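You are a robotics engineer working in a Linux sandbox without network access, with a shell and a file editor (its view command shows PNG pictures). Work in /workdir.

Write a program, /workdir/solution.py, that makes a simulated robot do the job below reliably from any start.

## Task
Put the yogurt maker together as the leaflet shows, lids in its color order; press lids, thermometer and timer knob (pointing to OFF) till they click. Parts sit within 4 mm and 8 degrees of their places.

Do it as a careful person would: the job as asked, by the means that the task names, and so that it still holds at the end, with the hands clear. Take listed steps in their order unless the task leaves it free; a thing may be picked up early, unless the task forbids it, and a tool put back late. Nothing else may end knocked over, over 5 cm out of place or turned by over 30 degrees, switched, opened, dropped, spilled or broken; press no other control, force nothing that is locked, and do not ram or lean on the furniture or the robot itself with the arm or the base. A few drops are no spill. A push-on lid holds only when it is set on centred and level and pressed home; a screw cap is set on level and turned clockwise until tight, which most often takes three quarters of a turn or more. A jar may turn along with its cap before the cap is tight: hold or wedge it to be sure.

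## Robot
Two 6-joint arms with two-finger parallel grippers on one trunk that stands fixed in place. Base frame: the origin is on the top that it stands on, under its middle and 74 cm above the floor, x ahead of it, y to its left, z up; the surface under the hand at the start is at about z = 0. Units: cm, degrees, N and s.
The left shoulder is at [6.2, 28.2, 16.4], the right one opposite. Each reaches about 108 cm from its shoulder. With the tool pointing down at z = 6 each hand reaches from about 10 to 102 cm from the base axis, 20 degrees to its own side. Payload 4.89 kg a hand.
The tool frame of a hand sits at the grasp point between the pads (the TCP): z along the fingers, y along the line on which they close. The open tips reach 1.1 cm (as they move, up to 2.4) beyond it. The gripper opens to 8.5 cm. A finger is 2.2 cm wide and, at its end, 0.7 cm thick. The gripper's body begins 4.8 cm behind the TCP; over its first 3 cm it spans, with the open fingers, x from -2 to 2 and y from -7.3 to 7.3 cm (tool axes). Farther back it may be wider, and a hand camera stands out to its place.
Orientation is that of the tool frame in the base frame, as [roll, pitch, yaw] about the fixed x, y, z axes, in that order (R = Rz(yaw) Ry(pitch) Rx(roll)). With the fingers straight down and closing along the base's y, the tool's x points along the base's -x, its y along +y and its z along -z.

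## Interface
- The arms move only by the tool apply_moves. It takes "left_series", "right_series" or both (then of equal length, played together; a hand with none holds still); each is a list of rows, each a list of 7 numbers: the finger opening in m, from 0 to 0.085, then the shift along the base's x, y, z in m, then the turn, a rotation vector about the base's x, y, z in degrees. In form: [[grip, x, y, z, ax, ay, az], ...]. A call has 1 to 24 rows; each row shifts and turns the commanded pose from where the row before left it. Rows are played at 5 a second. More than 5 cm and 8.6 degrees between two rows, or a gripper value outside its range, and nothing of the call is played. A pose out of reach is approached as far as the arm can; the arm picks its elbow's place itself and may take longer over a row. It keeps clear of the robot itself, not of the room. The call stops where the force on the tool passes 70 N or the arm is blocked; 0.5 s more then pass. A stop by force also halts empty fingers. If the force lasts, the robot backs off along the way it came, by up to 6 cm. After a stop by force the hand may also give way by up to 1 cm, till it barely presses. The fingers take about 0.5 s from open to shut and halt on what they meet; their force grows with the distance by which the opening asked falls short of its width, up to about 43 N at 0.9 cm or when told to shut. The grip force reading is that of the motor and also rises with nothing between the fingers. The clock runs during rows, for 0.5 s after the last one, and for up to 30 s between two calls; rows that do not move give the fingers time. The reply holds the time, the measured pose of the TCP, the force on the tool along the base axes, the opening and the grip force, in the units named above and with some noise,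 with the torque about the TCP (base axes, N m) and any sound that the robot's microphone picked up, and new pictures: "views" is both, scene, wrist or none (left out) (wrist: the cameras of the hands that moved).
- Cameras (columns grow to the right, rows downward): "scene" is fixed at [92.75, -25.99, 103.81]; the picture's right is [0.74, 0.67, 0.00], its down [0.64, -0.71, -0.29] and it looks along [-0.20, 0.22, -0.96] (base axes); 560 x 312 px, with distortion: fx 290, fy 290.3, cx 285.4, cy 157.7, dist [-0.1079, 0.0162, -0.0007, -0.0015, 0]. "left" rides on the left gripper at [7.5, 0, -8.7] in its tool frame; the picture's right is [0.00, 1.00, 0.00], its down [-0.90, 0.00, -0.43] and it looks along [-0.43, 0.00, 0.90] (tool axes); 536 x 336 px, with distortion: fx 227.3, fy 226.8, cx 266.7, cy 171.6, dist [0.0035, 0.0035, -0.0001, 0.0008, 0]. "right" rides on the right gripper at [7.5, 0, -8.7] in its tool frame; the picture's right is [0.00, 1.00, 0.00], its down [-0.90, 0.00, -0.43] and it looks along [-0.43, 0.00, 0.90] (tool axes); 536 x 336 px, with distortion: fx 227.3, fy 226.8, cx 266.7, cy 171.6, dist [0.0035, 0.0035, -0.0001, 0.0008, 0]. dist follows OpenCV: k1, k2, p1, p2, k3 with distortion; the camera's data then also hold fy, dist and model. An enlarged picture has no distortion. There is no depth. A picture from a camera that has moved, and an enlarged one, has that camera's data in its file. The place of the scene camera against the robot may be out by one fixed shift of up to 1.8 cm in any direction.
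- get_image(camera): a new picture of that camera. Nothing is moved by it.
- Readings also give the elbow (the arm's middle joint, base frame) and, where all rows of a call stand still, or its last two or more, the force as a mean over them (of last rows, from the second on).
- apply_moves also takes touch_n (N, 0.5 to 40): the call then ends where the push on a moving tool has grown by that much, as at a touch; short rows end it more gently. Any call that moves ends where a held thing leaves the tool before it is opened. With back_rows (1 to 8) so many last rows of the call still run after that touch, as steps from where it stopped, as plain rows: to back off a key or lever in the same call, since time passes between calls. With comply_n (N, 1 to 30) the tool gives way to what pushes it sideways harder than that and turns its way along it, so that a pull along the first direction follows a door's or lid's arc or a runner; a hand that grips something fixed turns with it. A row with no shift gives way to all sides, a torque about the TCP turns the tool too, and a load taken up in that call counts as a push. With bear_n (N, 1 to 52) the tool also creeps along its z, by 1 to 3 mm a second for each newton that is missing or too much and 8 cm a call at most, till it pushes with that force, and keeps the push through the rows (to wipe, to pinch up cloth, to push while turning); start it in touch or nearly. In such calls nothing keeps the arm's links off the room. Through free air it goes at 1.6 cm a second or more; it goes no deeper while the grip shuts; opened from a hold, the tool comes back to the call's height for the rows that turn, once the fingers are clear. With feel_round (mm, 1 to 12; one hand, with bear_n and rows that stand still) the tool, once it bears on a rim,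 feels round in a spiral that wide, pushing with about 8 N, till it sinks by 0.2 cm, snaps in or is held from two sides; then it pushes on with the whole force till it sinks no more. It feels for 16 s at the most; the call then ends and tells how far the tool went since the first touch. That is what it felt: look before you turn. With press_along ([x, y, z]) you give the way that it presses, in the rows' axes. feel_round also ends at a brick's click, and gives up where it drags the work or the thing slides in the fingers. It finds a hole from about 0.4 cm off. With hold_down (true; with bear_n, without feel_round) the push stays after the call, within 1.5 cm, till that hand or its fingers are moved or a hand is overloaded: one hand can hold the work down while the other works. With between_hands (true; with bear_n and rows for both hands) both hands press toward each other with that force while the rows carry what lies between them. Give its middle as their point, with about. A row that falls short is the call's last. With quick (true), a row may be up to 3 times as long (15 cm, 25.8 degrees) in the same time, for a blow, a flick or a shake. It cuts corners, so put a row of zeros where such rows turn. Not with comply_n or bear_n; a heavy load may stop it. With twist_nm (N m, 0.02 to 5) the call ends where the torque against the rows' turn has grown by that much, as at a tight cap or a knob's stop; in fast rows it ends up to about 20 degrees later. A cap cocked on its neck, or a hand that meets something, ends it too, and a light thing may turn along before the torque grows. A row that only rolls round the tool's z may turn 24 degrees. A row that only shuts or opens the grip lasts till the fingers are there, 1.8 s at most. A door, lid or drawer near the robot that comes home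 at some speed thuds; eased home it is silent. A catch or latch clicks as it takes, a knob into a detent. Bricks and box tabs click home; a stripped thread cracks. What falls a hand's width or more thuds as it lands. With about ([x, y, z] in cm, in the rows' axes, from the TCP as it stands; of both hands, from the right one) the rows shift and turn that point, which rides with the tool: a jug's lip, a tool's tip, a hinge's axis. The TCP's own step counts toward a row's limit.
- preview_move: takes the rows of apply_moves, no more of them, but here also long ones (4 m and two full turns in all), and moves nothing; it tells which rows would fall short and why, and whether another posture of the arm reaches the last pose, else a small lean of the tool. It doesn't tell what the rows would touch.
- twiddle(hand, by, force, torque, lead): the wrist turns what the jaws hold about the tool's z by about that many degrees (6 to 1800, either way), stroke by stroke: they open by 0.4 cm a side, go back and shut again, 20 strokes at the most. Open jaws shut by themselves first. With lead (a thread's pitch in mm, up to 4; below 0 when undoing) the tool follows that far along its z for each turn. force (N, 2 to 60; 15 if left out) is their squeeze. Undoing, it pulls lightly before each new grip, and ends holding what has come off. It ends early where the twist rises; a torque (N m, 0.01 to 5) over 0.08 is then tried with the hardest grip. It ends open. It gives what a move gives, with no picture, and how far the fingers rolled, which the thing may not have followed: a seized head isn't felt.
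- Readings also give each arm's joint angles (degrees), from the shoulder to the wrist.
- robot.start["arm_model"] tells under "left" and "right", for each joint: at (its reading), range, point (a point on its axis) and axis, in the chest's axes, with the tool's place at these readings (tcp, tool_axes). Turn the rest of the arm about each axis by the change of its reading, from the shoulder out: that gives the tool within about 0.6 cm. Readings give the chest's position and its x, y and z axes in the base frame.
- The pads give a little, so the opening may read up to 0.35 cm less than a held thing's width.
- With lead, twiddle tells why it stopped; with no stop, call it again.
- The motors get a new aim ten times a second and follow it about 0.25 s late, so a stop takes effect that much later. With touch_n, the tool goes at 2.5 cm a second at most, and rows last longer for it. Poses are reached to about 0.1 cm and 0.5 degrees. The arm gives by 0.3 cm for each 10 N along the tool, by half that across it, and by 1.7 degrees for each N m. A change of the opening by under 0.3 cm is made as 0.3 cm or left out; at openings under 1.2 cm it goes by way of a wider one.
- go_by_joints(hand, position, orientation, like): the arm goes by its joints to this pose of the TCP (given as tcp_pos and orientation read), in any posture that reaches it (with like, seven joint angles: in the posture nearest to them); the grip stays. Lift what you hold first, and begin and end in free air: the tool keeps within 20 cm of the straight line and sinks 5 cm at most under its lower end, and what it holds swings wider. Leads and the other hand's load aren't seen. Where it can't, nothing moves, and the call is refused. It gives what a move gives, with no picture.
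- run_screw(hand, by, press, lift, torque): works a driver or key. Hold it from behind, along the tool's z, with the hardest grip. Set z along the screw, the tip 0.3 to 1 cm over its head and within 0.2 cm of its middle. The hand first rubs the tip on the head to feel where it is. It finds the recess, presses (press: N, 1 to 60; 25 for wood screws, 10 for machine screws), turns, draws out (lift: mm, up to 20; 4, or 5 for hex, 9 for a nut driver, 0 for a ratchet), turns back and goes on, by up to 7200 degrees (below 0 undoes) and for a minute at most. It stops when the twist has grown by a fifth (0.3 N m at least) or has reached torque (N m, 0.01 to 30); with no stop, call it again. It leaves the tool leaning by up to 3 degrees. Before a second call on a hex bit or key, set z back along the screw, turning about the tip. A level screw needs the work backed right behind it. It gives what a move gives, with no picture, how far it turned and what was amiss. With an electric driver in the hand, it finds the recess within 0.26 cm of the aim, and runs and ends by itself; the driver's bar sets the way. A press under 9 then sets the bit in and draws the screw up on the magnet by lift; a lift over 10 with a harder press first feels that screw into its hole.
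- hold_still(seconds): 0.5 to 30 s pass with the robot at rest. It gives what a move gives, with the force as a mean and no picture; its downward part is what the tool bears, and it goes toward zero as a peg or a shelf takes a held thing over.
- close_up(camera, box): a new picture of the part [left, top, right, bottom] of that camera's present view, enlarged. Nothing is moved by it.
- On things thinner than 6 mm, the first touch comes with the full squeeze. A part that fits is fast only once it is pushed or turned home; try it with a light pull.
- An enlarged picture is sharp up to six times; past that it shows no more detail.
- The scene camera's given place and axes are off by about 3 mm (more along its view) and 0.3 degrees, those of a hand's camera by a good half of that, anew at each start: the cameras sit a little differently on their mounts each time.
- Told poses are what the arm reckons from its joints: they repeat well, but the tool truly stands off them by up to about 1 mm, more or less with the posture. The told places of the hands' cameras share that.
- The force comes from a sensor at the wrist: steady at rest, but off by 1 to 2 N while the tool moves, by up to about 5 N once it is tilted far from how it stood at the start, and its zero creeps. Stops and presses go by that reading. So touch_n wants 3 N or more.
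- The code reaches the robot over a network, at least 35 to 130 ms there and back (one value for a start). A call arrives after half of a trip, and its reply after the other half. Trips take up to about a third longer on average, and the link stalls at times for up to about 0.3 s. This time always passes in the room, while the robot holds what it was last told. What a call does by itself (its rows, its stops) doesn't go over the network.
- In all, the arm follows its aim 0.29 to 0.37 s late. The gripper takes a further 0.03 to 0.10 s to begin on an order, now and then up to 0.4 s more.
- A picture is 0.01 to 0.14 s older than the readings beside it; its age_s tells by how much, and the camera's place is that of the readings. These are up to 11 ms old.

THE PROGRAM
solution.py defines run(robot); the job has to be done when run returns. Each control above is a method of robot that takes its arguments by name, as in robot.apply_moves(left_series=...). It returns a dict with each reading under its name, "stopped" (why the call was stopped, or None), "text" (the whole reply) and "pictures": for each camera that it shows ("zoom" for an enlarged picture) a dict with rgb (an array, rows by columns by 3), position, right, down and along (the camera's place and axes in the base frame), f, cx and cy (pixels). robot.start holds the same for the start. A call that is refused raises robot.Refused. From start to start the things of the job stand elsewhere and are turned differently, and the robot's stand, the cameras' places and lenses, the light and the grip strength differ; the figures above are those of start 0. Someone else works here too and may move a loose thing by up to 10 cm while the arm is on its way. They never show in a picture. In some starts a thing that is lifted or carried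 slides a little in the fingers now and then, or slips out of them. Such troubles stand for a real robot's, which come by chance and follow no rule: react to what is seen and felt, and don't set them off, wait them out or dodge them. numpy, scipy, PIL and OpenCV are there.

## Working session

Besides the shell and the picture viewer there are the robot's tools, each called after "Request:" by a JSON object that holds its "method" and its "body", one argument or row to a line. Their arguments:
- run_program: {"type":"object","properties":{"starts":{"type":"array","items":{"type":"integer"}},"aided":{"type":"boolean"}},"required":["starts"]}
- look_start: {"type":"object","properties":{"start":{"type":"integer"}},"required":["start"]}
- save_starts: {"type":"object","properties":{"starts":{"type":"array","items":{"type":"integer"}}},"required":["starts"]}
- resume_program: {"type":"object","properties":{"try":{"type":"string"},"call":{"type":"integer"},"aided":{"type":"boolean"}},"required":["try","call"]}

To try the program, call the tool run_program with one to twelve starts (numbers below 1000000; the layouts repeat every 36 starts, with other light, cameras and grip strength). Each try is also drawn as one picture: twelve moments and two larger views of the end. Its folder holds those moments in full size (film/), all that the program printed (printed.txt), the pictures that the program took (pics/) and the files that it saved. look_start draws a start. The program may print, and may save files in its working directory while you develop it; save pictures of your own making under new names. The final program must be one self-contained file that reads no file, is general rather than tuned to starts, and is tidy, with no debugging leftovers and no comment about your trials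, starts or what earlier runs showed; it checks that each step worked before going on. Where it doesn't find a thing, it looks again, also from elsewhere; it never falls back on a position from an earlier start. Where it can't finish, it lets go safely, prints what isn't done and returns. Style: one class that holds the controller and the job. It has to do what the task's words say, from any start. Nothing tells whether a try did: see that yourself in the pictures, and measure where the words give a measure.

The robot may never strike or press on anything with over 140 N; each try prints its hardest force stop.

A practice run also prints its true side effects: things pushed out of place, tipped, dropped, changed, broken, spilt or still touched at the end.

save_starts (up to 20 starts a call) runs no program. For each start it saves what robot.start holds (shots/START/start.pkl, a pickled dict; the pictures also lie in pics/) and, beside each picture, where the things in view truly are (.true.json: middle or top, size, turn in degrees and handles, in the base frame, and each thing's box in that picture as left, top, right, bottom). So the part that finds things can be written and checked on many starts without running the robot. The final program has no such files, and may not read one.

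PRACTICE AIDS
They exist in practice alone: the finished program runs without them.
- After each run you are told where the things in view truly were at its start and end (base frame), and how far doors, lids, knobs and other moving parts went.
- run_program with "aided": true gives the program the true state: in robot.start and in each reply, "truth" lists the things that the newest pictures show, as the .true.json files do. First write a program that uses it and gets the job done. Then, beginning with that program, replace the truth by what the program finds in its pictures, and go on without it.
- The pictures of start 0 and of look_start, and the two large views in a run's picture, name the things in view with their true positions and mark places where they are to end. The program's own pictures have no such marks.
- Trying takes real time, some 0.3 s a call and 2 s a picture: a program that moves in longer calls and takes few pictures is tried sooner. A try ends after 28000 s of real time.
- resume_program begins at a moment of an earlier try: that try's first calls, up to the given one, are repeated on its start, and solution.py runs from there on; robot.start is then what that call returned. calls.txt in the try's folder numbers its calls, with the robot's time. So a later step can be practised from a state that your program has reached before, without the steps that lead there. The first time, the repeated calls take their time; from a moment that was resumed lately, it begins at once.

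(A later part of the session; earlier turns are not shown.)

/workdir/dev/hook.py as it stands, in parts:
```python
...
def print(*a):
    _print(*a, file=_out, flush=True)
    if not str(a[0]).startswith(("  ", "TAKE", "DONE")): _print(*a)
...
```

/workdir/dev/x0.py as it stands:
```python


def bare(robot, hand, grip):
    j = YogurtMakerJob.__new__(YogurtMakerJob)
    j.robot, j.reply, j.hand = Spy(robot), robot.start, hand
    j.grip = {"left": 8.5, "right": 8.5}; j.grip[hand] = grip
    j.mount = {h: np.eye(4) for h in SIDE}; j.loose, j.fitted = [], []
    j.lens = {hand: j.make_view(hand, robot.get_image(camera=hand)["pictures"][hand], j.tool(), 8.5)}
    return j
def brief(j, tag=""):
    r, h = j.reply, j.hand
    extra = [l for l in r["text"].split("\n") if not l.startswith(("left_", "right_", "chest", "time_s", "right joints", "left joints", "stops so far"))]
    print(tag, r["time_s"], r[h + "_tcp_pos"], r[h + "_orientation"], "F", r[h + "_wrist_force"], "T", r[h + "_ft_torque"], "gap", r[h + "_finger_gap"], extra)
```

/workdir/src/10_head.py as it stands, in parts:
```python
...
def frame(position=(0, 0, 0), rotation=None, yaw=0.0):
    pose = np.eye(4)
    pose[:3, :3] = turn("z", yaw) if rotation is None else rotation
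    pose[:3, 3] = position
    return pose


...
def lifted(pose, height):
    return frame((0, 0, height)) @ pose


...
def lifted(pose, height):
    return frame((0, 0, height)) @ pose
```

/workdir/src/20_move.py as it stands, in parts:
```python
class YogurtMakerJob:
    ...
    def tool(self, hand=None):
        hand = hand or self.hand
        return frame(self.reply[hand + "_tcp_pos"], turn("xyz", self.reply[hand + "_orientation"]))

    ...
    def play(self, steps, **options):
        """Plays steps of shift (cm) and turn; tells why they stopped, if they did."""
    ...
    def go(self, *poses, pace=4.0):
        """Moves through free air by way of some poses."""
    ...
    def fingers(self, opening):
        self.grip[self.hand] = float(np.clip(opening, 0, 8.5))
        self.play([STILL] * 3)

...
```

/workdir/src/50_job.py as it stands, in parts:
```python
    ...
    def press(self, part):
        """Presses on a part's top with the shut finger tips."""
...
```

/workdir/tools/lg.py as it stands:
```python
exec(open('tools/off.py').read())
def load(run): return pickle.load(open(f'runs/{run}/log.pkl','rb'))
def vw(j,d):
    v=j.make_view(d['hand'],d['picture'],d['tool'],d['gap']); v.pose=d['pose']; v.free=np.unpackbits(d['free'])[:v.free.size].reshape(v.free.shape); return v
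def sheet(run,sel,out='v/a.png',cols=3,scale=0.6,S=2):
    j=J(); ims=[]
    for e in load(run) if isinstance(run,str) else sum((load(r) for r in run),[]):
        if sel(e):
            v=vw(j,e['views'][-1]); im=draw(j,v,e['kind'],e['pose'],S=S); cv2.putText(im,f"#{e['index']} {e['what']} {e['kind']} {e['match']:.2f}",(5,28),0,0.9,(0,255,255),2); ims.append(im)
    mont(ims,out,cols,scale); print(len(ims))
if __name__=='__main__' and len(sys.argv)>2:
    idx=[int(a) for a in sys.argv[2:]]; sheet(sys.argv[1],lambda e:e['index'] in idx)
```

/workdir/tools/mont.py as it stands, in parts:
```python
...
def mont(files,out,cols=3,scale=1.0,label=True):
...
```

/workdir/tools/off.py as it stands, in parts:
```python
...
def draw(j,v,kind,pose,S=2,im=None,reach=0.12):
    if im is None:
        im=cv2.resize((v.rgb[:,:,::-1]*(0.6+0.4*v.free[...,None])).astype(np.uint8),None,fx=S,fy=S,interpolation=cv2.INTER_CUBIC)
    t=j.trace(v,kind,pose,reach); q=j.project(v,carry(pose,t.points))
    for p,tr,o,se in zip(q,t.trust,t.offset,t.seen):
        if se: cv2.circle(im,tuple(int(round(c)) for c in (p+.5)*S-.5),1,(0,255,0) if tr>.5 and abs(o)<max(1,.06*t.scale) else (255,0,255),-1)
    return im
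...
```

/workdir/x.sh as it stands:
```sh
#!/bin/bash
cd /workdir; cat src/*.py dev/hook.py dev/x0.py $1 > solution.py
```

```bash
cd /workdir && for s in 3 15 1 35; do echo "== $s"; tac runs/015_start$s/log.txt | sed '/DONE blue/q' | tac | grep -v "search-survey" | head -42 | cut -c1-170; done
```

```text
== 3
DONE blue c484 t=736.2 in base [ 7.28 -3.97  8.1 ]
  #117 c486 check_base base at [47.44 -6.96 -0.  ] yaw 90.3 tilt 0.0 m0.68 s0.67 err [-0.01  0.05 -0.05] yaw 0.3 truetilt 0
  #117 c486 check_base base at [47.44 -6.96 -0.  ] yaw 90.3 tilt 0.0 m0.68 s0.67 err [-0.01  0.05 -0.05] yaw 0.3 truetilt 0
  #118 c488 search-sight cover at [38.99 21.91  0.5 ] yaw 90.0 tilt 0.0 m0.98 s0.00 err [-0.01  0.01 -0.05] yaw -1.0 truetilt 0
  #118 c488 sight cover at [39.02 21.95  0.5 ] yaw 90.7 tilt 0.0 m0.87 s1.00 err [ 0.02  0.05 -0.05] yaw -0.3 truetilt 0
  #118 c488 sight cover at [39.02 21.94  0.41] yaw 90.7 tilt 0.0 m0.87 s1.00 err [ 0.02  0.04 -0.14] yaw -0.3 truetilt 0
TAKE cover c488 t=743.8 yaw -89 lean 0 room 9.00
  #119 c491 take cover at [39.04 21.97  0.5 ] yaw 90.8 tilt 0.0 m0.88 s1.00 err [ 0.04  0.07 -0.05] yaw -0.2 truetilt 0
  #120 c494 take cover at [39.06 21.98  0.5 ] yaw 90.7 tilt 0.0 m1.00 s0.73 err [ 0.06  0.08 -0.05] yaw -0.3 truetilt 0
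  gap 2.99 held [ 0.04 -0.01  8.37]
  #121 c498 check_load cover at [47.45 -6.97 11.39] yaw 90.2 tilt 0.1 m0.97 s0.72 err [ 0.05  0.13 -0.06] yaw 0.2 truetilt 0
  load [-0.  0.  0.] [ 0.   -0.   -0.01] gap 2.99
  #122 c501 check_load cover at [47.47 -6.98  6.39] yaw 90.4 tilt 0.1 m0.84 s0.72 err [0.07 0.11 0.04] yaw 0.4 truetilt 0
  load [ 0.   -0.01  0.  ] [ 0.    0.   -0.15] gap 2.99
  c502 sink left -0.01 F [-0.8, -0.5, -2.5] T [0.07, -0.12, 0.02]
  #123 c505 fit cover at [47.5  -7.02  5.  ] yaw 90.8 tilt 0.0 m0.76 s1.00 err [ 0.1   0.08 -0.05] yaw 0.8 truetilt 0
DONE cover c505 t=769.4 in base [-0.06 -0.06  5.  ]
  #124 c507 search-sight thermometer at [57.03 35.99  5.9 ] yaw 90.6 tilt 0.0 m0.86 s0.00 err [0.13 0.09 0.  ] yaw -0.4 truetilt 0
  #124 c507 sight thermometer at [56.82 35.99  5.9 ] yaw 90.6 tilt 0.0 m0.63 s1.00 err [-0.08  0.09  0.  ] yaw -0.4 truetilt 0
  #124 c507 sight dial at [56.82 35.99  5.9 ] yaw 90.7 tilt 0.0 m1.00 s1.00 err [-0.08  0.09  0.  ] yaw -0.3 truetilt 0
  #124 c507 sight thermometer at [56.82 35.99  5.9 ] yaw 90.6 tilt 0.0 m0.63 s1.00 err [-0.08  0.09  0.  ] yaw -0.4 truetilt 0
  #124 c507 sight dial at [56.84 35.99  5.86] yaw 90.7 tilt 0.0 m1.00 s1.00 err [-0.06  0.09 -0.04] yaw -0.3 truetilt 0
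TAKE thermometer c507 t=773.6 yaw 1 lean 0 room 9.00
  #125 c510 take thermometer at [56.79 36.    5.9 ] yaw 90.7 tilt 0.0 m0.69 s1.00 err [-0.11  0.1   0.  ] yaw -0.3 truetilt 0
  #125 c510 take dial at [56.81 36.    5.9 ] yaw 90.7 tilt 0.0 m1.00 s1.00 err [-0.09  0.1   0.  ] yaw -0.3 truetilt 0
  #126 c514 take thermometer at [56.79 36.07  5.9 ] yaw 90.7 tilt 0.0 m0.78 s0.64 err [-0.11  0.07  0.  ] yaw -0.3 truetilt 0
  #126 c514 take dial at [56.82 36.06  5.9 ] yaw 90.7 tilt 0.0 m1.00 s0.99 err [-0.08  0.06  0.  ] yaw -0.3 truetilt 0
  gap 3.39 held [-0.05  0.05  1.27]
  #127 c518 check_load dial at [51.    0.21 20.07] yaw 99.1 tilt 0.1 m1.00 s0.98 err [ 0.    0.1  -0.03] yaw 0.1 truetilt 0
  load [-0.07 -0.   -0.  ] [-0.   -0.   -8.41] gap 3.36
  #128 c519 find_seat cover at [47.35 -7.03  5.  ] yaw 89.7 tilt 0.0 m0.78 s1.00 err [-0.05  0.07 -0.05] yaw -0.3 truetilt 0
  #129 c520 find_seat grommet at [47.4  0.2 11. ] yaw 89.7 tilt 0.0 m1.00 s1.00 
  #130 c523 check_load dial at [47.41  0.18 16.69] yaw 89.6 tilt 0.2 m0.99 s0.98 err [ 0.01  0.08 -0.11] yaw -0.4 truetilt 0
  load [-0.01  0.    0.  ] [-0. -0.  0.] gap 3.36
  c524 sink left 2.25 F [-0.2, -1.0, -1.1] T [0.13, -0.01, 0.03]
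SPIRAL c525 ["left joints allow a turn about the tool's z of: [190.0, -150.0]", 'the left tool went since the first touch: [-0.14, -0.13, -0.6]', 'stopped in row 3 (left 
STOP c525 804.6 stopped in row 3 (left hand): it sank and bears again, or is held from two sides; the commanded pose is now the measured one
  c527 sink left 1.56 F [0.2, 0.1, 1.2] T [-0.01, 0.02, 0.01]
  #131 c529 check_load dial at [50.73 -0.37 20.03] yaw 90.4 tilt 0.4 m0.97 s0.98 err [-0.05  0.04 -0.07] yaw -0.6 truetilt 2
  load [ 0.06 -0.01  0.  ] [-0.    0.   -0.86] gap 3.36
  #132 c530 find_seat cover at [46.75 -7.05  5.  ] yaw 89.4 tilt 0.0 m0.25 s1.00 err [-4.05  0.55 -5.85] yaw 0.4 truetilt 4
Trying again: the cover is not where it was
== 15
DONE blue c477 t=715.4 in base [ 7.23 -3.83  8.1 ]
  #117 c479 check_base base at [50.21  3.63  0.  ] yaw -87.3 tilt 0.0 m0.71 s0.72 err [ 0.06  0.03 -0.05] yaw -0.3 truetilt 0
  #117 c479 check_base base at [50.21  3.63  0.  ] yaw -87.3 tilt 0.0 m0.71 s0.72 err [ 0.06  0.03 -0.05] yaw -0.3 truetilt 0
  #118 c482 search-sight cover at [39.34 32.03  0.5 ] yaw 90.0 tilt 0.0 m0.98 s0.00 err [ 0.04  0.03 -0.05] yaw 0.0 truetilt 0
  #118 c482 sight cover at [39.4  31.97  0.5 ] yaw 90.0 tilt 0.0 m0.94 s1.00 err [ 0.1  -0.03 -0.05] yaw -0.0 truetilt 0
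  #118 c482 sight cover at [39.39 31.97  0.43] yaw 89.9 tilt 0.0 m0.95 s1.00 err [ 0.09 -0.03 -0.12] yaw -0.1 truetilt 0
TAKE cover c482 t=726.8 yaw -90 lean 0 room 9.00
  #119 c485 take cover at [39.34 32.    0.5 ] yaw 89.8 tilt 0.0 m0.90 s1.00 err [ 0.04 -0.   -0.05] yaw -0.2 truetilt 0
  #120 c493 take cover at [39.33 32.    0.5 ] yaw 89.9 tilt 0.0 m1.00 s0.72 err [ 0.03  0.   -0.05] yaw -0.1 truetilt 0
  gap 3.0 held [-0.02  0.03  8.46]
  #121 c498 check_load cover at [50.34  3.73 11.34] yaw -87.2 tilt 0.1 m0.90 s0.72 err [-0.06  0.04 -0.01] yaw -0.2 truetilt 0
  load [-0.03 -0.02  0.  ] [-0.    0.    0.07] gap 3.0
  #122 c501 check_load cover at [50.29  3.64  6.38] yaw -87.1 tilt 0.1 m0.85 s0.72 err [-0.01  0.04  0.03] yaw -0.1 truetilt 0
  load [ 0.02 -0.01 -0.  ] [ 0.   -0.   -0.15] gap 3.0
  c507 sink left -0.02 F [0.5, -0.2, -1.5] T [-0.01, 0.07, 0.0]
  #123 c510 fit cover at [50.38  3.66  5.  ] yaw -87.9 tilt 0.0 m0.71 s1.00 err [ 0.08 -0.04 -0.05] yaw -0.9 truetilt 0
DONE cover c510 t=767.3 in base [-0.01  0.18  5.  ]
  #124 c512 search-sight thermometer at [57.36 45.88  5.9 ] yaw 89.9 tilt 0.0 m0.84 s0.00 err [0.06 0.08 0.  ] yaw -0.1 truetilt 0
  #124 c512 sight thermometer at [57.32 45.75  5.9 ] yaw 89.9 tilt 0.0 m0.56 s1.00 err [ 0.02 -0.05  0.  ] yaw -0.1 truetilt 0
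  #124 c512 sight dial at [57.29 45.8   5.9 ] yaw 89.8 tilt 0.0 m0.95 s1.00 err [-0.01  0.    0.  ] yaw -0.2 truetilt 0
  #124 c512 sight thermometer at [57.32 45.75  5.9 ] yaw 89.9 tilt 0.0 m0.56 s1.00 err [ 0.02 -0.05  0.  ] yaw -0.1 truetilt 0
  #124 c512 sight dial at [57.29 45.8   5.89] yaw 89.8 tilt 0.0 m0.95 s1.00 err [-0.01  0.   -0.01] yaw -0.2 truetilt 0
TAKE thermometer c512 t=771.3 yaw 90 lean 0 room 9.00
  #125 c515 take thermometer at [57.29 45.76  5.9 ] yaw 89.8 tilt 0.0 m0.69 s1.00 err [-0.01 -0.04  0.  ] yaw -0.2 truetilt 0
  #125 c515 take dial at [57.26 45.83  5.9 ] yaw 89.8 tilt 0.0 m0.94 s1.00 err [-0.04  0.03  0.  ] yaw -0.2 truetilt 0
  #126 c523 take thermometer at [57.28 45.76  5.9 ] yaw 89.8 tilt 0.0 m0.84 s0.62 err [-0.02 -0.04  0.  ] yaw -0.2 truetilt 0
  #126 c523 take dial at [57.24 45.84  5.9 ] yaw 89.8 tilt 0.0 m0.96 s0.99 err [-0.06  0.04  0.  ] yaw -0.2 truetilt 0
  gap 3.4 held [-0.04  0.05  1.24]
  #127 c528 check_load dial at [50.7  -7.16 20.03] yaw -88.0 tilt 0.2 m0.95 s0.97 err [ 0.1  -0.07  0.03] yaw 0.0 truetilt 0
  load [0.03 0.07 0.  ] [ 0.   -0.   -0.04] gap 3.4
  #128 c529 find_seat cover at [50.23  3.67  5.  ] yaw -86.5 tilt 0.0 m0.87 s0.75 err [-0.07 -0.03 -0.05] yaw 0.5 truetilt 0
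  #129 c530 find_seat grommet at [50.69 -3.54 11.  ] yaw -86.5 tilt 0.0 m1.00 s1.00 
  #130 c533 check_load dial at [50.65 -3.61 16.65] yaw -86.5 tilt 0.4 m0.95 s0.98 err [ 0.14 -0.1   0.05] yaw -0.5 truetilt 0
  load [-0.02 -0.02 -0.  ] [ 0.   -0.   -0.03] gap 3.4
  c538 sink left 2.38 F [-0.2, -0.3, 0.2] T [0.01, 0.0, -0.02]
SPIRAL c539 ["left joints allow a turn about the tool's z of: [120.0, -220.0]", 'the left tool went since the first touch: [0.03, -0.02, -0.65]', 'stopped in row 3 (left 
STOP c539 812.7 stopped in row 3 (left hand): it sank and bears again, or is held from two sides; the commanded pose is now the measured one
  c541 sink left 1.63 F [0.3, 0.1, 1.2] T [-0.06, 0.05, 0.0]
  #131 c543 check_load dial at [50.81 -6.9  20.  ] yaw -83.0 tilt 0.4 m0.58 s0.99 err [-0.    0.21  0.  ] yaw 3.0 truetilt 7
  #131 c543 check_load dial at [50.8  -6.69 20.27] yaw -83.4 tilt 0.4 m0.63 s0.99 err [-0.01  0.42  0.27] yaw 2.6 truetilt 7
  #131 c543 check_load dial at [50.88 -6.98 19.74] yaw -86.4 tilt 9.9 m0.92 s0.99 err [ 0.1  -0.32 -0.22] yaw -0.4 truetilt 7
SLID thermometer c543 [-0.07  0.01  0.26] [ -0.02 -10.33   0.03] gap 3.4
== 1
DONE blue c455 t=662.7 in base [7.22 3.67 8.1 ]
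  #117 c457 check_base base at [ 49.58 -10.55   0.  ] yaw 88.4 tilt 0.0 m0.72 s0.74 err [-0.07 -0.11 -0.05] yaw -0.6 truetilt 0
  #117 c457 check_base base at [ 49.58 -10.55   0.  ] yaw 88.4 tilt 0.0 m0.72 s0.74 err [-0.07 -0.11 -0.05] yaw -0.6 truetilt 0
  #118 c459 search-sight cover at [44.89 18.55  0.5 ] yaw 90.0 tilt 0.0 m0.98 s0.00 err [-0.01 -0.05 -0.05] yaw 0.0 truetilt 0
  #118 c459 sight cover at [44.92 18.52  0.5 ] yaw 90.0 tilt 0.0 m0.93 s1.00 err [ 0.02 -0.08 -0.05] yaw -0.0 truetilt 0
  #118 c459 sight cover at [44.92 18.51  0.34] yaw 90.0 tilt 0.0 m0.96 s1.00 err [ 0.02 -0.09 -0.21] yaw 0.0 truetilt 0
TAKE cover c459 t=669.9 yaw -90 lean 0 room 9.00
  #119 c462 take cover at [44.91 18.54  0.5 ] yaw 90.0 tilt 0.0 m0.89 s1.00 err [ 0.01 -0.06 -0.05] yaw -0.0 truetilt 0
  #120 c468 take cover at [44.92 18.55  0.5 ] yaw 90.0 tilt 0.0 m0.96 s0.72 err [ 0.02 -0.05 -0.05] yaw 0.0 truetilt 0
  gap 3.0 held [-0.07  0.06  8.33]
  #121 c472 check_load cover at [ 49.59 -10.65  11.35] yaw 88.7 tilt 0.5 m0.91 s0.72 err [-0.01 -0.11  0.  ] yaw -0.3 truetilt 1
  load [-0.04  0.03 -0.  ] [-0.    0.   -0.11] gap 3.0
  #122 c475 check_load cover at [ 49.67 -10.55   6.46] yaw 88.4 tilt 0.1 m0.90 s0.74 err [ 0.06 -0.06  0.01] yaw 0.4 truetilt 0
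  load [ 0.02  0.02 -0.  ] [ 0.    0.   -0.16] gap 3.0
  c477 sink left 0.02 F [-0.4, -0.3, -2.2] T [0.02, -0.15, 0.06]
  #123 c480 fit cover at [ 49.6  -10.55   5.  ] yaw 89.0 tilt 0.0 m0.66 s1.00 err [ 0.1  -0.05 -0.05] yaw 1.0 truetilt 0
DONE cover c480 t=699.1 in base [-0.   -0.01  5.  ]
  #124 c482 search-sight thermometer at [57.4  35.35  2.2 ] yaw 97.5 tilt 90.0 m0.56 s0.00 err [-0.07  1.17 -0.01] yaw -90.5 truetilt 90
  #124 c482 sight thermometer at [57.17 35.4   2.82] yaw -85.3 tilt 90.3 m0.67 s1.00 err [-0.31  1.23  0.63] yaw 86.7 truetilt 90
  #124 c482 sight thermometer at [57.06 35.39  2.68] yaw -96.7 tilt 90.3 m0.60 s1.00 err [-0.31  1.23  0.49] yaw 75.3 truetilt 90
TAKE thermometer c482 t=703.1 yaw -82 lean 0 room 1.47
  #125 c485 take thermometer at [57.41 35.69  2.75] yaw -83.7 tilt 91.2 m0.50 s1.00 err [-0.09  1.51  0.6 ] yaw 88.3 truetilt 90
Trying again: the thermometer is not where it was
  #126 c489 search-sight thermometer at [57.04 35.4   2.2 ] yaw 97.5 tilt 90.0 m0.54 s0.00 err [-0.43  1.23 -0.01] yaw -90.5 truetilt 90
  #126 c489 sight thermometer at [57.62 35.19  1.8 ] yaw -85.9 tilt 93.6 m0.63 s1.00 err [-0.11  1.   -0.24] yaw 86.1 truetilt 90
  #126 c489 sight thermometer at [57.34 35.34  2.1 ] yaw -83.0 tilt 93.7 m0.66 s1.00 err [-0.14  1.17  0.07] yaw 89.0 truetilt 90
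TAKE thermometer c489 t=718.5 yaw -88 lean 0 room 0.75
  #127 c492 take thermometer at [57.5  35.53  1.51] yaw -83.7 tilt 94.9 m0.51 s1.00 err [-0.07  1.34 -0.48] yaw 88.3 truetilt 90
  c497 feel in take left 2.35 F [-1.2, 0.0, 0.4]
Trying again: the fingers met something at the thermometer
  #128 c501 check_base base at [ 49.57 -10.58   0.  ] yaw 88.6 tilt 0.0 m0.45 s0.78 err [-0.08 -0.13 -0.05] yaw -0.4 truetilt 0
  #128 c501 search-check_base base at [45.83 -1.8   0.  ] yaw -93.0 tilt 0.0 m0.08 s0.00 err [-8.11  8.81 -0.05] yaw 178.0 truetilt 0
  #128 c501 check_base base at [45.55 -1.82  0.  ] yaw -91.6 tilt 0.0 m0.03 s0.52 err [-8.4   8.74 -0.05] yaw 179.4 truetilt 0
Trying again: the base is not where it was
  #129 c505 check_base base at [ 49.55 -10.57   0.  ] yaw 88.5 tilt 0.0 m0.50 s0.77 err [-0.1  -0.13 -0.05] yaw -0.5 truetilt 0
  #129 c505 search-check_base base at [46.08  0.7   0.  ] yaw -93.0 tilt 0.0 m0.08 s0.00 err [-7.86 11.31 -0.05] yaw 178.0 truetilt 0
  #129 c505 check_base base at [45.96  0.6   0.  ] yaw -92.7 tilt 0.0 m0.03 s0.50 err [-7.99 11.2  -0.05] yaw 178.3 truetilt 0
Trying again: the base is not where it was
  #130 c509 check_base base at [ 49.58 -10.58   0.  ] yaw 88.6 tilt 0.0 m0.46 s0.77 err [-0.07 -0.13 -0.05] yaw -0.4 truetilt 0
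  #130 c509 search-check_base base at [45.83 -1.8   0.  ] yaw -93.0 tilt 0.0 m0.09 s0.00 err [-8.11  8.81 -0.05] yaw 178.0 truetilt 0
  #130 c509 check_base base at [45.48 -1.85  0.  ] yaw -91.3 tilt 0.0 m0.04 s0.51 err [-8.47  8.7  -0.05] yaw 179.7 truetilt 0
Trying again: the base is not where it was
== 35
DONE blue c519 t=737.2 in base [7.33 4.04 8.1 ]
  #117 c522 check_base base at [62.48  1.07  0.  ] yaw -6.2 tilt 0.0 m0.69 s0.73 err [ 0.04  0.04 -0.05] yaw -0.2 truetilt 0
  #117 c522 check_base base at [62.48  1.07  0.  ] yaw -6.2 tilt 0.0 m0.69 s0.73 err [ 0.04  0.04 -0.05] yaw -0.2 truetilt 0
  #118 c524 search-sight cover at [54.68 26.81  0.5 ] yaw 92.5 tilt 0.0 m0.98 s0.00 err [ 0.08  0.01 -0.05] yaw 0.5 truetilt 0
  #118 c524 sight cover at [54.71 26.76  0.5 ] yaw 92.0 tilt 0.0 m0.89 s1.00 err [ 0.11 -0.04 -0.05] yaw -0.0 truetilt 0
  #118 c524 sight cover at [54.72 26.74  0.41] yaw 92.0 tilt 0.0 m0.89 s1.00 err [ 0.12 -0.06 -0.14] yaw 0.0 truetilt 0
TAKE cover c524 t=748.7 yaw -88 lean 0 room 9.00
  #119 c527 take cover at [54.68 26.74  0.5 ] yaw 92.1 tilt 0.0 m0.89 s1.00 err [ 0.08 -0.06 -0.05] yaw 0.1 truetilt 0
  #120 c531 take cover at [54.63 26.7   0.5 ] yaw 92.2 tilt 0.0 m0.99 s0.71 err [ 0.03 -0.1  -0.05] yaw 0.2 truetilt 0
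  gap 2.99 held [-0.08 -0.04  8.39]
  #121 c535 check_load cover at [62.61  1.03 11.34] yaw -6.2 tilt 0.2 m0.97 s0.73 err [-0.    0.03 -0.01] yaw -0.2 truetilt 0
  load [ 0.04 -0.02  0.  ] [ 0.    0.   -0.05] gap 2.99
  #122 c538 check_load cover at [62.53  1.02  6.39] yaw -6.2 tilt 0.2 m0.90 s0.73 err [0.02 0.12 0.04] yaw -0.2 truetilt 0
  load [ 0.01 -0.01  0.  ] [-0.   -0.    0.14] gap 2.99
  c540 sink left 0.02 F [0.6, 0.3, -2.4] T [-0.03, 0.05, 0.0]
  #123 c543 fit cover at [62.53  1.    5.  ] yaw -5.9 tilt 0.0 m0.74 s1.00 err [ 0.03 -0.   -0.05] yaw 0.1 truetilt 0
DONE cover c543 t=776.2 in base [ 0.06 -0.07  5.  ]
  #124 c546 search-sight thermometer at [76.08 44.88  1.01] yaw 91.5 tilt 145.0 m0.62 s0.00 err [0.14 0.01 0.06] yaw -74.5 truetilt 145
  #124 c546 sight thermometer at [76.1  44.92  1.05] yaw 94.7 tilt 146.5 m0.95 s1.00 err [ 0.09 -0.    0.14] yaw -71.3 truetilt 145
  #124 c546 sight thermometer at [76.1  44.92  1.05] yaw 94.7 tilt 146.5 m0.95 s1.00 err [ 0.09 -0.    0.14] yaw -71.3 truetilt 145
TAKE thermometer c546 t=783.4 yaw -85 lean 16 room 1.81
  #125 c549 take thermometer at [76.04 44.93  1.13] yaw 93.3 tilt 147.3 m0.68 s0.71 err [ 0.06 -0.02  0.24] yaw -72.7 truetilt 145
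  #126 c552 take thermometer at [76.06 45.6   0.88] yaw 91.3 tilt 152.9 m0.17 s0.22 err [0.04 0.44 0.11] yaw -73.7 truetilt 145
Trying again: the thermometer is held askew
  #127 c556 search-sight thermometer at [76.17 45.05  1.13] yaw 93.3 tilt 147.3 m0.59 s0.00 err [0.09 0.1  0.24] yaw -72.7 truetilt 145
  #127 c556 sight thermometer at [76.18 44.98  1.01] yaw 94.7 tilt 147.1 m0.96 s1.00 err [0.07 0.03 0.11] yaw -71.3 truetilt 145
  #127 c556 sight thermometer at [76.18 44.98  1.01] yaw 94.7 tilt 147.1 m0.96 s1.00 err [0.07 0.03 0.1 ] yaw -71.3 truetilt 145
TAKE thermometer c556 t=804.1 yaw -85 lean 17 room 1.77
  #128 c559 take thermometer at [76.08 44.95  1.09] yaw 93.1 tilt 148.4 m0.69 s0.69 err [ 0.01 -0.04  0.22] yaw -72.9 truetilt 145
  #129 c564 take thermometer at [75.88 44.99  1.28] yaw 94.7 tilt 146.8 m0.83 s0.13 err [-0.13  0.05  0.37] yaw -71.3 truetilt 145
  gap 0.39 held [-2.04  0.    3.59]
  #130 c570 check_load thermometer at [71.6  26.44  4.24] yaw 171.4 tilt 89.8 m0.60 s0.17 err [-0.1  -0.16  0.23] yaw 169.4 truetilt 86
  #130 c570 check_load thermometer at [71.6  26.54  4.22] yaw 171.4 tilt 89.8 m0.56 s0.18 err [-0.11 -0.06  0.22] yaw 169.4 truetilt 86
  #130 c570 check_load thermometer at [71.6  26.44  4.27] yaw 118.1 tilt 87.9 m0.65 s0.18 err [-0.11 -0.16  0.18] yaw 116.1 truetilt 86
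  load [ 0.12  0.09 -0.  ] [-0.  0. -0.] gap 0.39
  c572 sink left 0.99 F [1.2, 2.5, -1.1] T [-0.15, 0.15, 0.15]
  #131 c576 search-sight thermometer at [69.62 25.9   2.2 ] yaw 127.5 tilt 90.0 m0.58 s0.00 err [ 0.04 -0.08  0.09] yaw 89.5 truetilt 90
  #131 c576 sight thermometer at [69.66 25.93  2.26] yaw -52.6 tilt 90.6 m0.96 s1.00 err [ 0.1  -0.05  0.19] yaw -90.6 truetilt 90
  #131 c576 sight thermometer at [69.66 25.93  2.26] yaw -52.9 tilt 90.6 m0.96 s1.00 err [ 0.1  -0.05  0.19] yaw -90.9 truetilt 90
TAKE thermometer c576 t=845.7 yaw 128 lean 45 room 5.13
  #132 c580 take thermometer at [69.63 25.97  2.16] yaw 127.7 tilt 89.0 m0.80 s1.00 err [0.09 0.01 0.01] yaw 89.7 truetilt 90
  #133 c587 take thermometer at [69.55 25.94  2.04] yaw 127.3 tilt 88.6 m0.94 s0.71 err [-0.04  0.05 -0.12] yaw 89.3 truetilt 90
```

View /workdir/runs/015_start15/film.png

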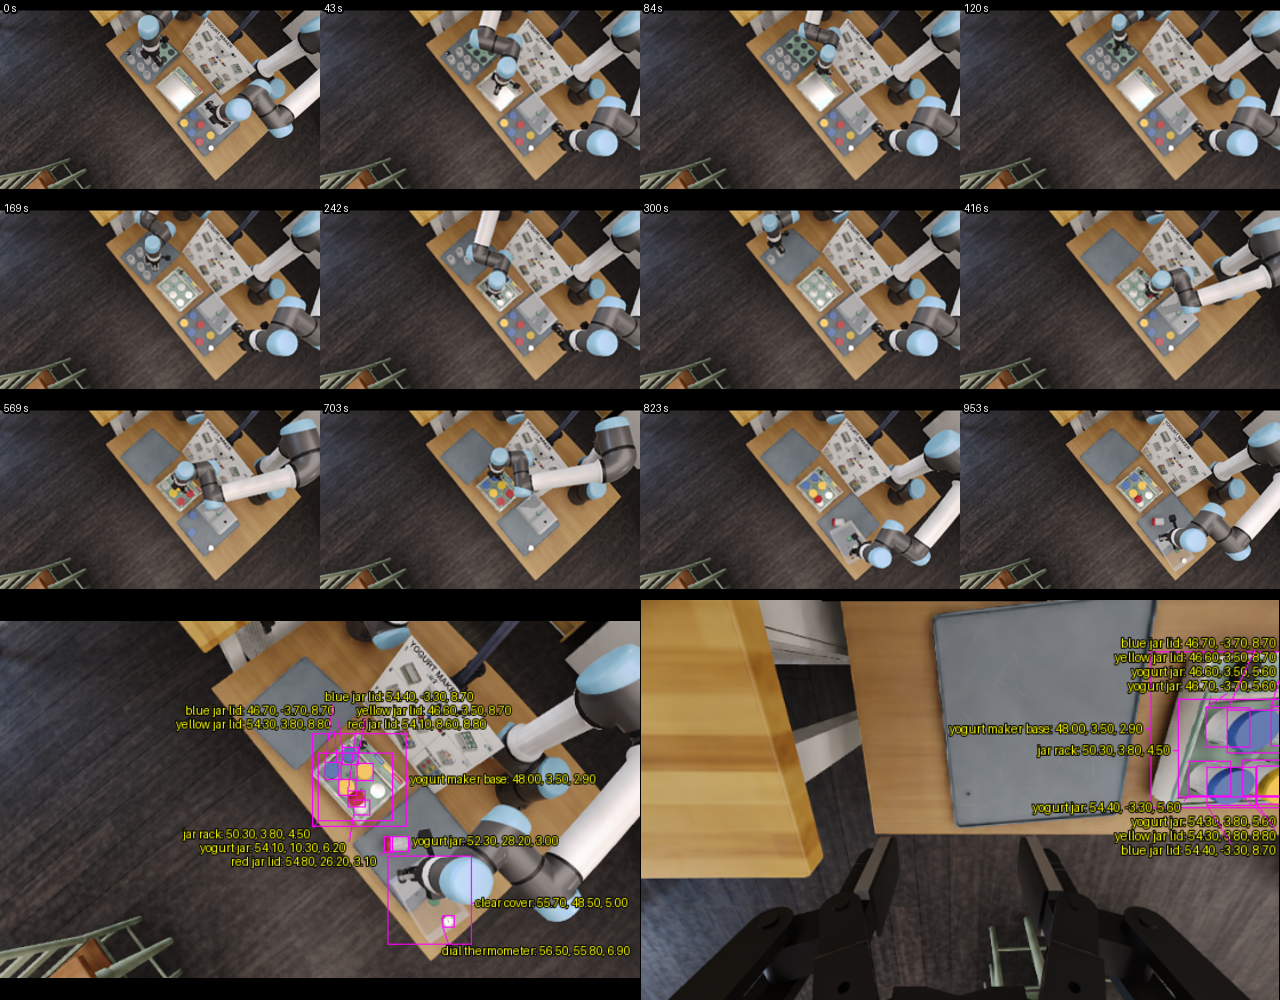

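```bash
cd /workdir && sed -n '/^DONE jar/,/^DONE yellow/p' runs/015_start1/log.txt | tac | sed '/DONE jar/q' | tac | grep -v "search-\| sight " | cut -c1-150 | head -42; sed -n '/#133 c587/,$p' runs/015_start35/log.txt | grep -v search-survey | head -14 | cut -c1-170; grep "survey thermometer" runs/015_start1/log.txt | head -10 | cut -c1-170;  python3 - <<'E'
exec(open('tools/ev.py').read())
L=[e for e in load('015_start1') if e['kind']=='thermometer' and not e['what'].startswith('search') and e['index'] in (124,125,126,127)]
L=[L[0],L[2],L[3]]+[e for e in load('015_start35') if e['index'] in (130,133,134,135,136,137) and not e['what'].startswith('search')][2:8]
print([(e['index'],e['what'],e['kind']) for e in L])
mont([draw(j,vw(j,e['views'][-1]),e['kind'],e['pose'],S=2) for e in L],'v/a.png',3,0.58)
E
```

```text
DONE jar c230 t=353.7 in base [ 7.27 -4.05  2.2 ]
  #70 c236 survey thermometer at [62.43 33.    1.44] yaw -134.5 tilt 146.9 m0.31 s1.00 err [3.27 0.22 1.34] yaw 4.5 truetilt 90
  #71 c237 survey thermometer at [57.9  33.6   2.48] yaw 102.4 tilt 68.5 m0.59 s1.00 err [ 0.21 -0.47 -0.64] yaw -118.6 truetilt 90
  #72 c238 survey thermometer at [36.56 34.68  1.67] yaw 1.5 tilt 90.4 m0.41 s1.00 err [-19.14   2.89  -0.51] yaw 140.5 truetilt 90
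  #73 c239 survey thermometer at [67.61  7.56  1.  ] yaw -163.2 tilt 149.3 m0.25 s1.00 err [  8.19 -24.61   0.95] yaw -24.2 truetilt 90
  #74 c240 survey thermometer at [69.95  6.23  2.37] yaw 5.4 tilt 83.4 m0.33 s1.00 err [  9.27 -25.74  -0.11] yaw 144.4 truetilt 90
TAKE red c242 t=374.1 yaw 0 lean 0 room 0.77
  #76 c245 take red at [57.79 17.55  0.5 ] yaw 0.0 tilt 0.0 m1.00 s1.00 err [-0.01 -0.05  0.02] yaw -90.0 truetilt 0
  #77 c251 take red at [57.78 17.61  0.5 ] yaw 0.0 tilt 0.0 m1.00 s0.72 err [-0.02  0.01  0.02] yaw -90.0 truetilt 0
  gap 5.27 held [-0.04  0.04  2.3 ]
  #78 c255 check_load red at [ 56.94 -17.8   13.18] yaw 0.0 tilt 0.0 m0.90 s0.74 err [-0.06  0.    0.  ] yaw -90.0 truetilt 0
  load [-0.01  0.02  0.  ] [ 0. -0. -0.] gap 5.27
  #79 c256 find_seat jar at [ 53.4  -17.81   2.2 ] yaw 88.2 tilt 0.0 m0.87 s1.00 err [-0.   -0.01  0.  ] yaw 79.2 truetilt 0
  #80 c259 check_load red at [ 53.4  -17.78   9.78] yaw 0.0 tilt 0.0 m0.82 s0.74 err [-0.1   0.02  0.  ] yaw -90.0 truetilt 0
  load [ 0.    0.01 -0.  ] [ 0.  0. -0.] gap 5.27
  c260 sink left 0.13 F [-1.0, -0.8, 1.1] T [0.08, -0.16, 0.03]
  c265 push 12 peak 15.5 dz 0.00 snapped False
  HEARD 409.2 ['heard: snap']
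  #81 c268 fit red at [ 53.47 -17.83   8.1 ] yaw 88.2 tilt 0.0 m0.98 s1.00 err [-0.03 -0.03 -0.18] yaw -1.8 truetilt 0
DONE red c268 t=410.7 in base [-7.28 -4.02  8.1 ]
TAKE red c270 t=414.8 yaw -35 lean 0 room 1.30
  #83 c273 take red at [65.63 25.53  0.5 ] yaw 0.0 tilt 0.0 m1.00 s1.00 err [ 0.03 -0.07  0.02] yaw -90.0 truetilt 0
  #84 c278 take red at [65.65 25.61  0.5 ] yaw 0.0 tilt 0.0 m0.98 s0.74 err [0.05 0.01 0.02] yaw -90.0 truetilt 0
  gap 5.27 held [-0.01  0.06  2.34]
  #85 c282 check_load red at [ 49.15 -17.49  13.06] yaw 34.9 tilt 0.1 m0.83 s0.74 err [-0.05  0.01 -0.02] yaw -90.1 truetilt 0
  load [-0.01 -0.01 -0.  ] [ 0. -0. -0.] gap 5.27
  #86 c283 find_seat jar at [ 45.65 -17.54   2.2 ] yaw 88.3 tilt 0.0 m0.89 s1.00 err [-0.05 -0.04  0.  ] yaw -0.7 truetilt 0
  #87 c286 check_load red at [ 45.71 -17.57   9.87] yaw 34.9 tilt 0.1 m0.81 s0.74 err [-0.09  0.03 -0.01] yaw -90.1 truetilt 0
  load [0.01 0.   0.  ] [ 0. -0. -0.] gap 5.27
  c291 sink left 0.16 F [-1.0, -0.2, 0.5] T [0.0, -0.18, 0.02]
  c296 push 12 peak 16.1 dz 0.01 snapped False
  c301 feel in press left 0.91 F [-1.0, -1.0, 0.6]
  HEARD 465.6 ['heard: snap']
  c308 push 50 peak 20.2 dz 0.01 snapped True
  #88 c310 fit red at [ 45.76 -17.64   8.1 ] yaw 88.3 tilt 0.0 m0.99 s1.00 err [-0.04 -0.04  0.02] yaw -36.7 truetilt 0
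DONE red c310 t=468.7 in base [-7.29  3.69  8.1 ]
TAKE yellow c312 t=472.3 yaw -40 lean 0 room 1.26
  #90 c315 take yellow at [66.32 10.74  0.5 ] yaw 0.0 tilt 0.0 m0.97 s1.00 err [ 0.02 -0.06  0.02] yaw 6.0 truetilt 0
  #91 c323 take yellow at [66.45 10.88  0.5 ] yaw 0.0 tilt 0.0 m0.85 s0.77 err [-0.05 -0.02  0.02] yaw 5.0 truetilt 0
  gap 5.27 held [0.04 0.08 2.65]
  #92 c327 check_load yellow at [ 57.1  -10.64  13.1 ] yaw 39.1 tilt 0.1 m0.87 s0.76 err [-0.1  -0.04  0.02] yaw 5.1 truetilt 0
  load [-0.05 -0.    0.  ] [0. 0. 0.] gap 5.27
  #133 c587 take thermometer at [69.55 25.94  2.04] yaw 127.3 tilt 88.6 m0.94 s0.71 err [-0.04  0.05 -0.12] yaw 89.3 truetilt 90
  gap 3.28 held [-0.65  0.    0.99]
  #134 c591 check_load thermometer at [69.64  0.42 20.04] yaw -90.5 tilt 0.3 m0.78 s0.71 err [ 0.04 -0.19  0.14] yaw 134.5 truetilt 1
  load [ 0.05 -0.05  0.  ] [0. 0. 0.] gap 3.28
  #135 c592 find_seat cover at [62.69  0.71  5.  ] yaw -5.8 tilt 0.0 m0.25 s1.00 err [ 0.49  0.81 -0.05] yaw 4.2 truetilt 0
Trying again: the cover is not where it was
  c597 feel in put_back left 0.49 F [-1.4, 0.8, 2.8]
  #136 c602 check_base base at [62.58  0.56  0.  ] yaw -6.3 tilt 0.0 m0.11 s0.76 err [ 0.35  0.42 -0.05] yaw 3.7 truetilt 0
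  #136 c602 search-check_base base at [62.23 -0.18  0.  ] yaw -9.0 tilt 0.0 m0.54 s0.00 err [-0.11 -0.3  -0.05] yaw 1.0 truetilt 0
  #136 c602 check_base base at [62.45  0.03  0.  ] yaw -9.6 tilt 0.0 m0.39 s0.75 err [ 0.09 -0.09 -0.05] yaw 0.4 truetilt 0
Trying again: the base is not where it was
  #137 c606 check_base base at [62.56  0.57  0.  ] yaw -6.3 tilt 0.0 m0.13 s0.77 err [ 0.32  0.43 -0.05] yaw 3.7 truetilt 0
  #137 c606 search-check_base base at [62.23 -0.18  0.  ] yaw -9.0 tilt 0.0 m0.55 s0.00 err [-0.11 -0.3  -0.05] yaw 1.0 truetilt 0
  #137 c606 check_base base at [62.46  0.04  0.  ] yaw -9.6 tilt 0.0 m0.40 s0.76 err [ 0.1  -0.08 -0.05] yaw 0.4 truetilt 0
  #69 c235 search-survey thermometer at [62.39 32.8   1.  ] yaw -135.0 tilt 145.0 m0.48 s0.00 err [ 3.18 -0.02  0.85] yaw 4.0 truetilt 90
  #69 c235 search-survey thermometer at [57.89 33.42  2.55] yaw 105.0 tilt 68.0 m0.46 s0.00 err [ 0.29 -0.62 -0.59] yaw -116.0 truetilt 90
  #69 c235 search-survey thermometer at [36.39 34.05  2.2 ] yaw 180.0 tilt 90.0 m0.39 s0.00 err [-19.31   2.25  -0.01] yaw -41.0 truetilt 90
  #69 c235 search-survey thermometer at [67.64  7.3   1.  ] yaw -165.0 tilt 145.0 m0.38 s0.00 err [  8.05 -24.88   0.85] yaw -26.0 truetilt 90
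  #69 c235 search-survey thermometer at [70.14  6.42  2.2 ] yaw 7.5 tilt 90.0 m0.36 s0.00 err [  9.46 -25.71  -0.01] yaw 146.5 truetilt 90
  #70 c236 survey thermometer at [62.43 33.    1.44] yaw -134.5 tilt 146.9 m0.31 s1.00 err [3.27 0.22 1.34] yaw 4.5 truetilt 90
  #71 c237 survey thermometer at [57.9  33.6   2.48] yaw 102.4 tilt 68.5 m0.59 s1.00 err [ 0.21 -0.47 -0.64] yaw -118.6 truetilt 90
  #72 c238 survey thermometer at [36.56 34.68  1.67] yaw 1.5 tilt 90.4 m0.41 s1.00 err [-19.14   2.89  -0.51] yaw 140.5 truetilt 90
  #73 c239 survey thermometer at [67.61  7.56  1.  ] yaw -163.2 tilt 149.3 m0.25 s1.00 err [  8.19 -24.61   0.95] yaw -24.2 truetilt 90
  #74 c240 survey thermometer at [69.95  6.23  2.37] yaw 5.4 tilt 83.4 m0.33 s1.00 err [  9.27 -25.74  -0.11] yaw 144.4 truetilt 90
[(124, 'sight', 'thermometer'), (125, 'take', 'thermometer'), (126, 'sight', 'thermometer'), (130, 'check_load', 'thermometer'), (133, 'take', 'thermometer'), (134, 'check_load', 'thermometer'), (135, 'find_seat', 'cover'), (136, 'check_base', 'base'), (136, 'check_base', 'base')]
```

View /workdir/v/a.png

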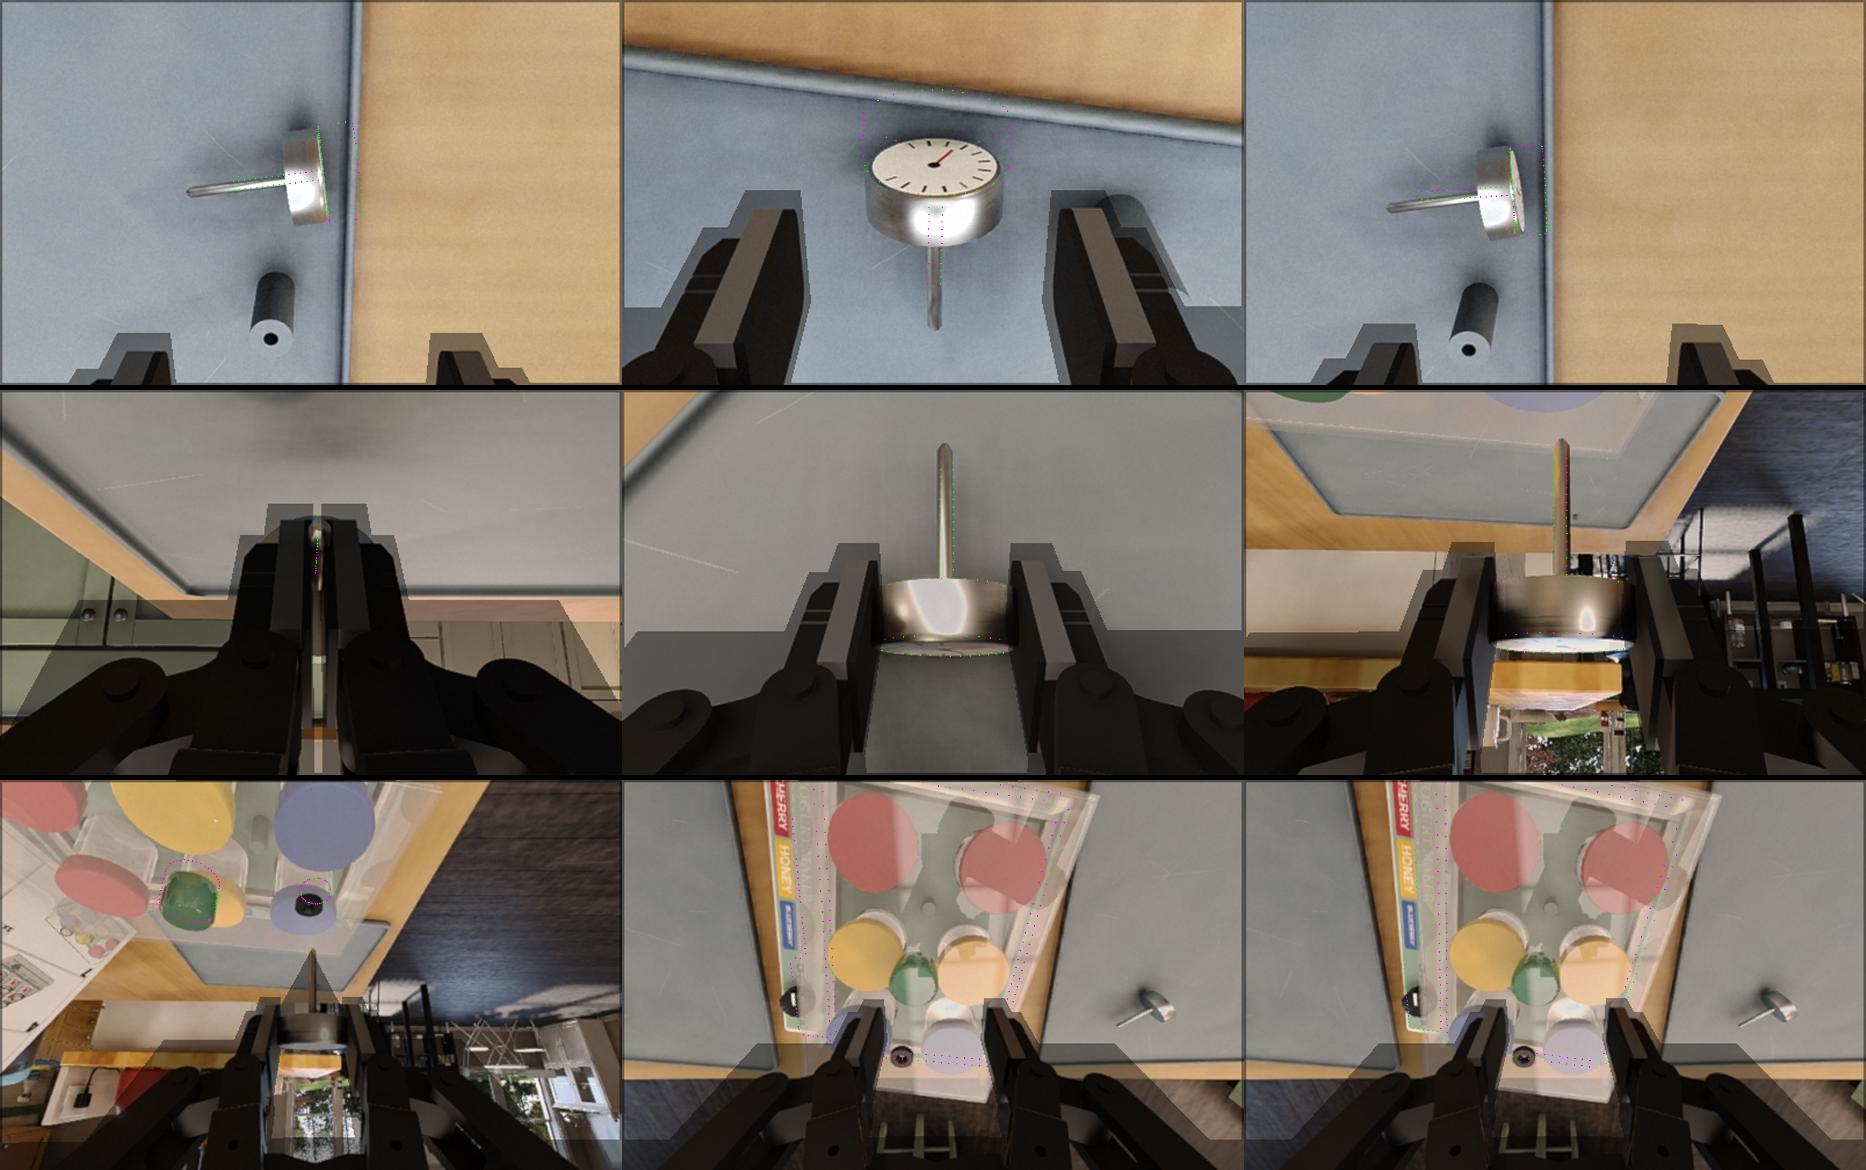

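```bash
cd /workdir && sed -n '259,268p' runs/015_start1/calls.txt | tr '\n' ';'; cat > dev/x1.py <<'E'
def run(robot):
    j = bare(robot, "left", 4.3)
    j.load = None; j.snapped = False
    def lid(tag):
        r = robot.get_image(camera="left"); t=[t for t in r["truth"] if "red" in t["name"] and t["centre"][2]>5]; print(tag, t, "tool z", j.tool()[2,3], j.reply["left_wrist_force"])
    lid("begin")
    for k in range(4):
        j.play([[0,0,-0.1,0,0,0]]*2); print("push", j.tool()[2,3], j.reply["left_wrist_force"])
    lid("pushed")
    j.play([[0,0,0.2,0,0,0]]*4); lid("eased")
    j.fingers(6.1); lid("open")
    part=SimpleNamespace(kind="red",pose=frame((53.47,-17.83,8.1))); j.snapped=False
    j.press(part); j.go(lifted(j.tool(),4)); lid("pressed")
E
./x.sh dev/x1.py
```

```text
259 399.4 s close_up;260 401.5 s apply_moves;261 402.7 s apply_moves;262 403.8 s apply_moves;263 405.0 s apply_moves;264 406.1 s apply_moves;265 407.7 s apply_moves;266 409.2 s apply_moves;267 410.7 s apply_moves;268 410.8 s close_up;
```

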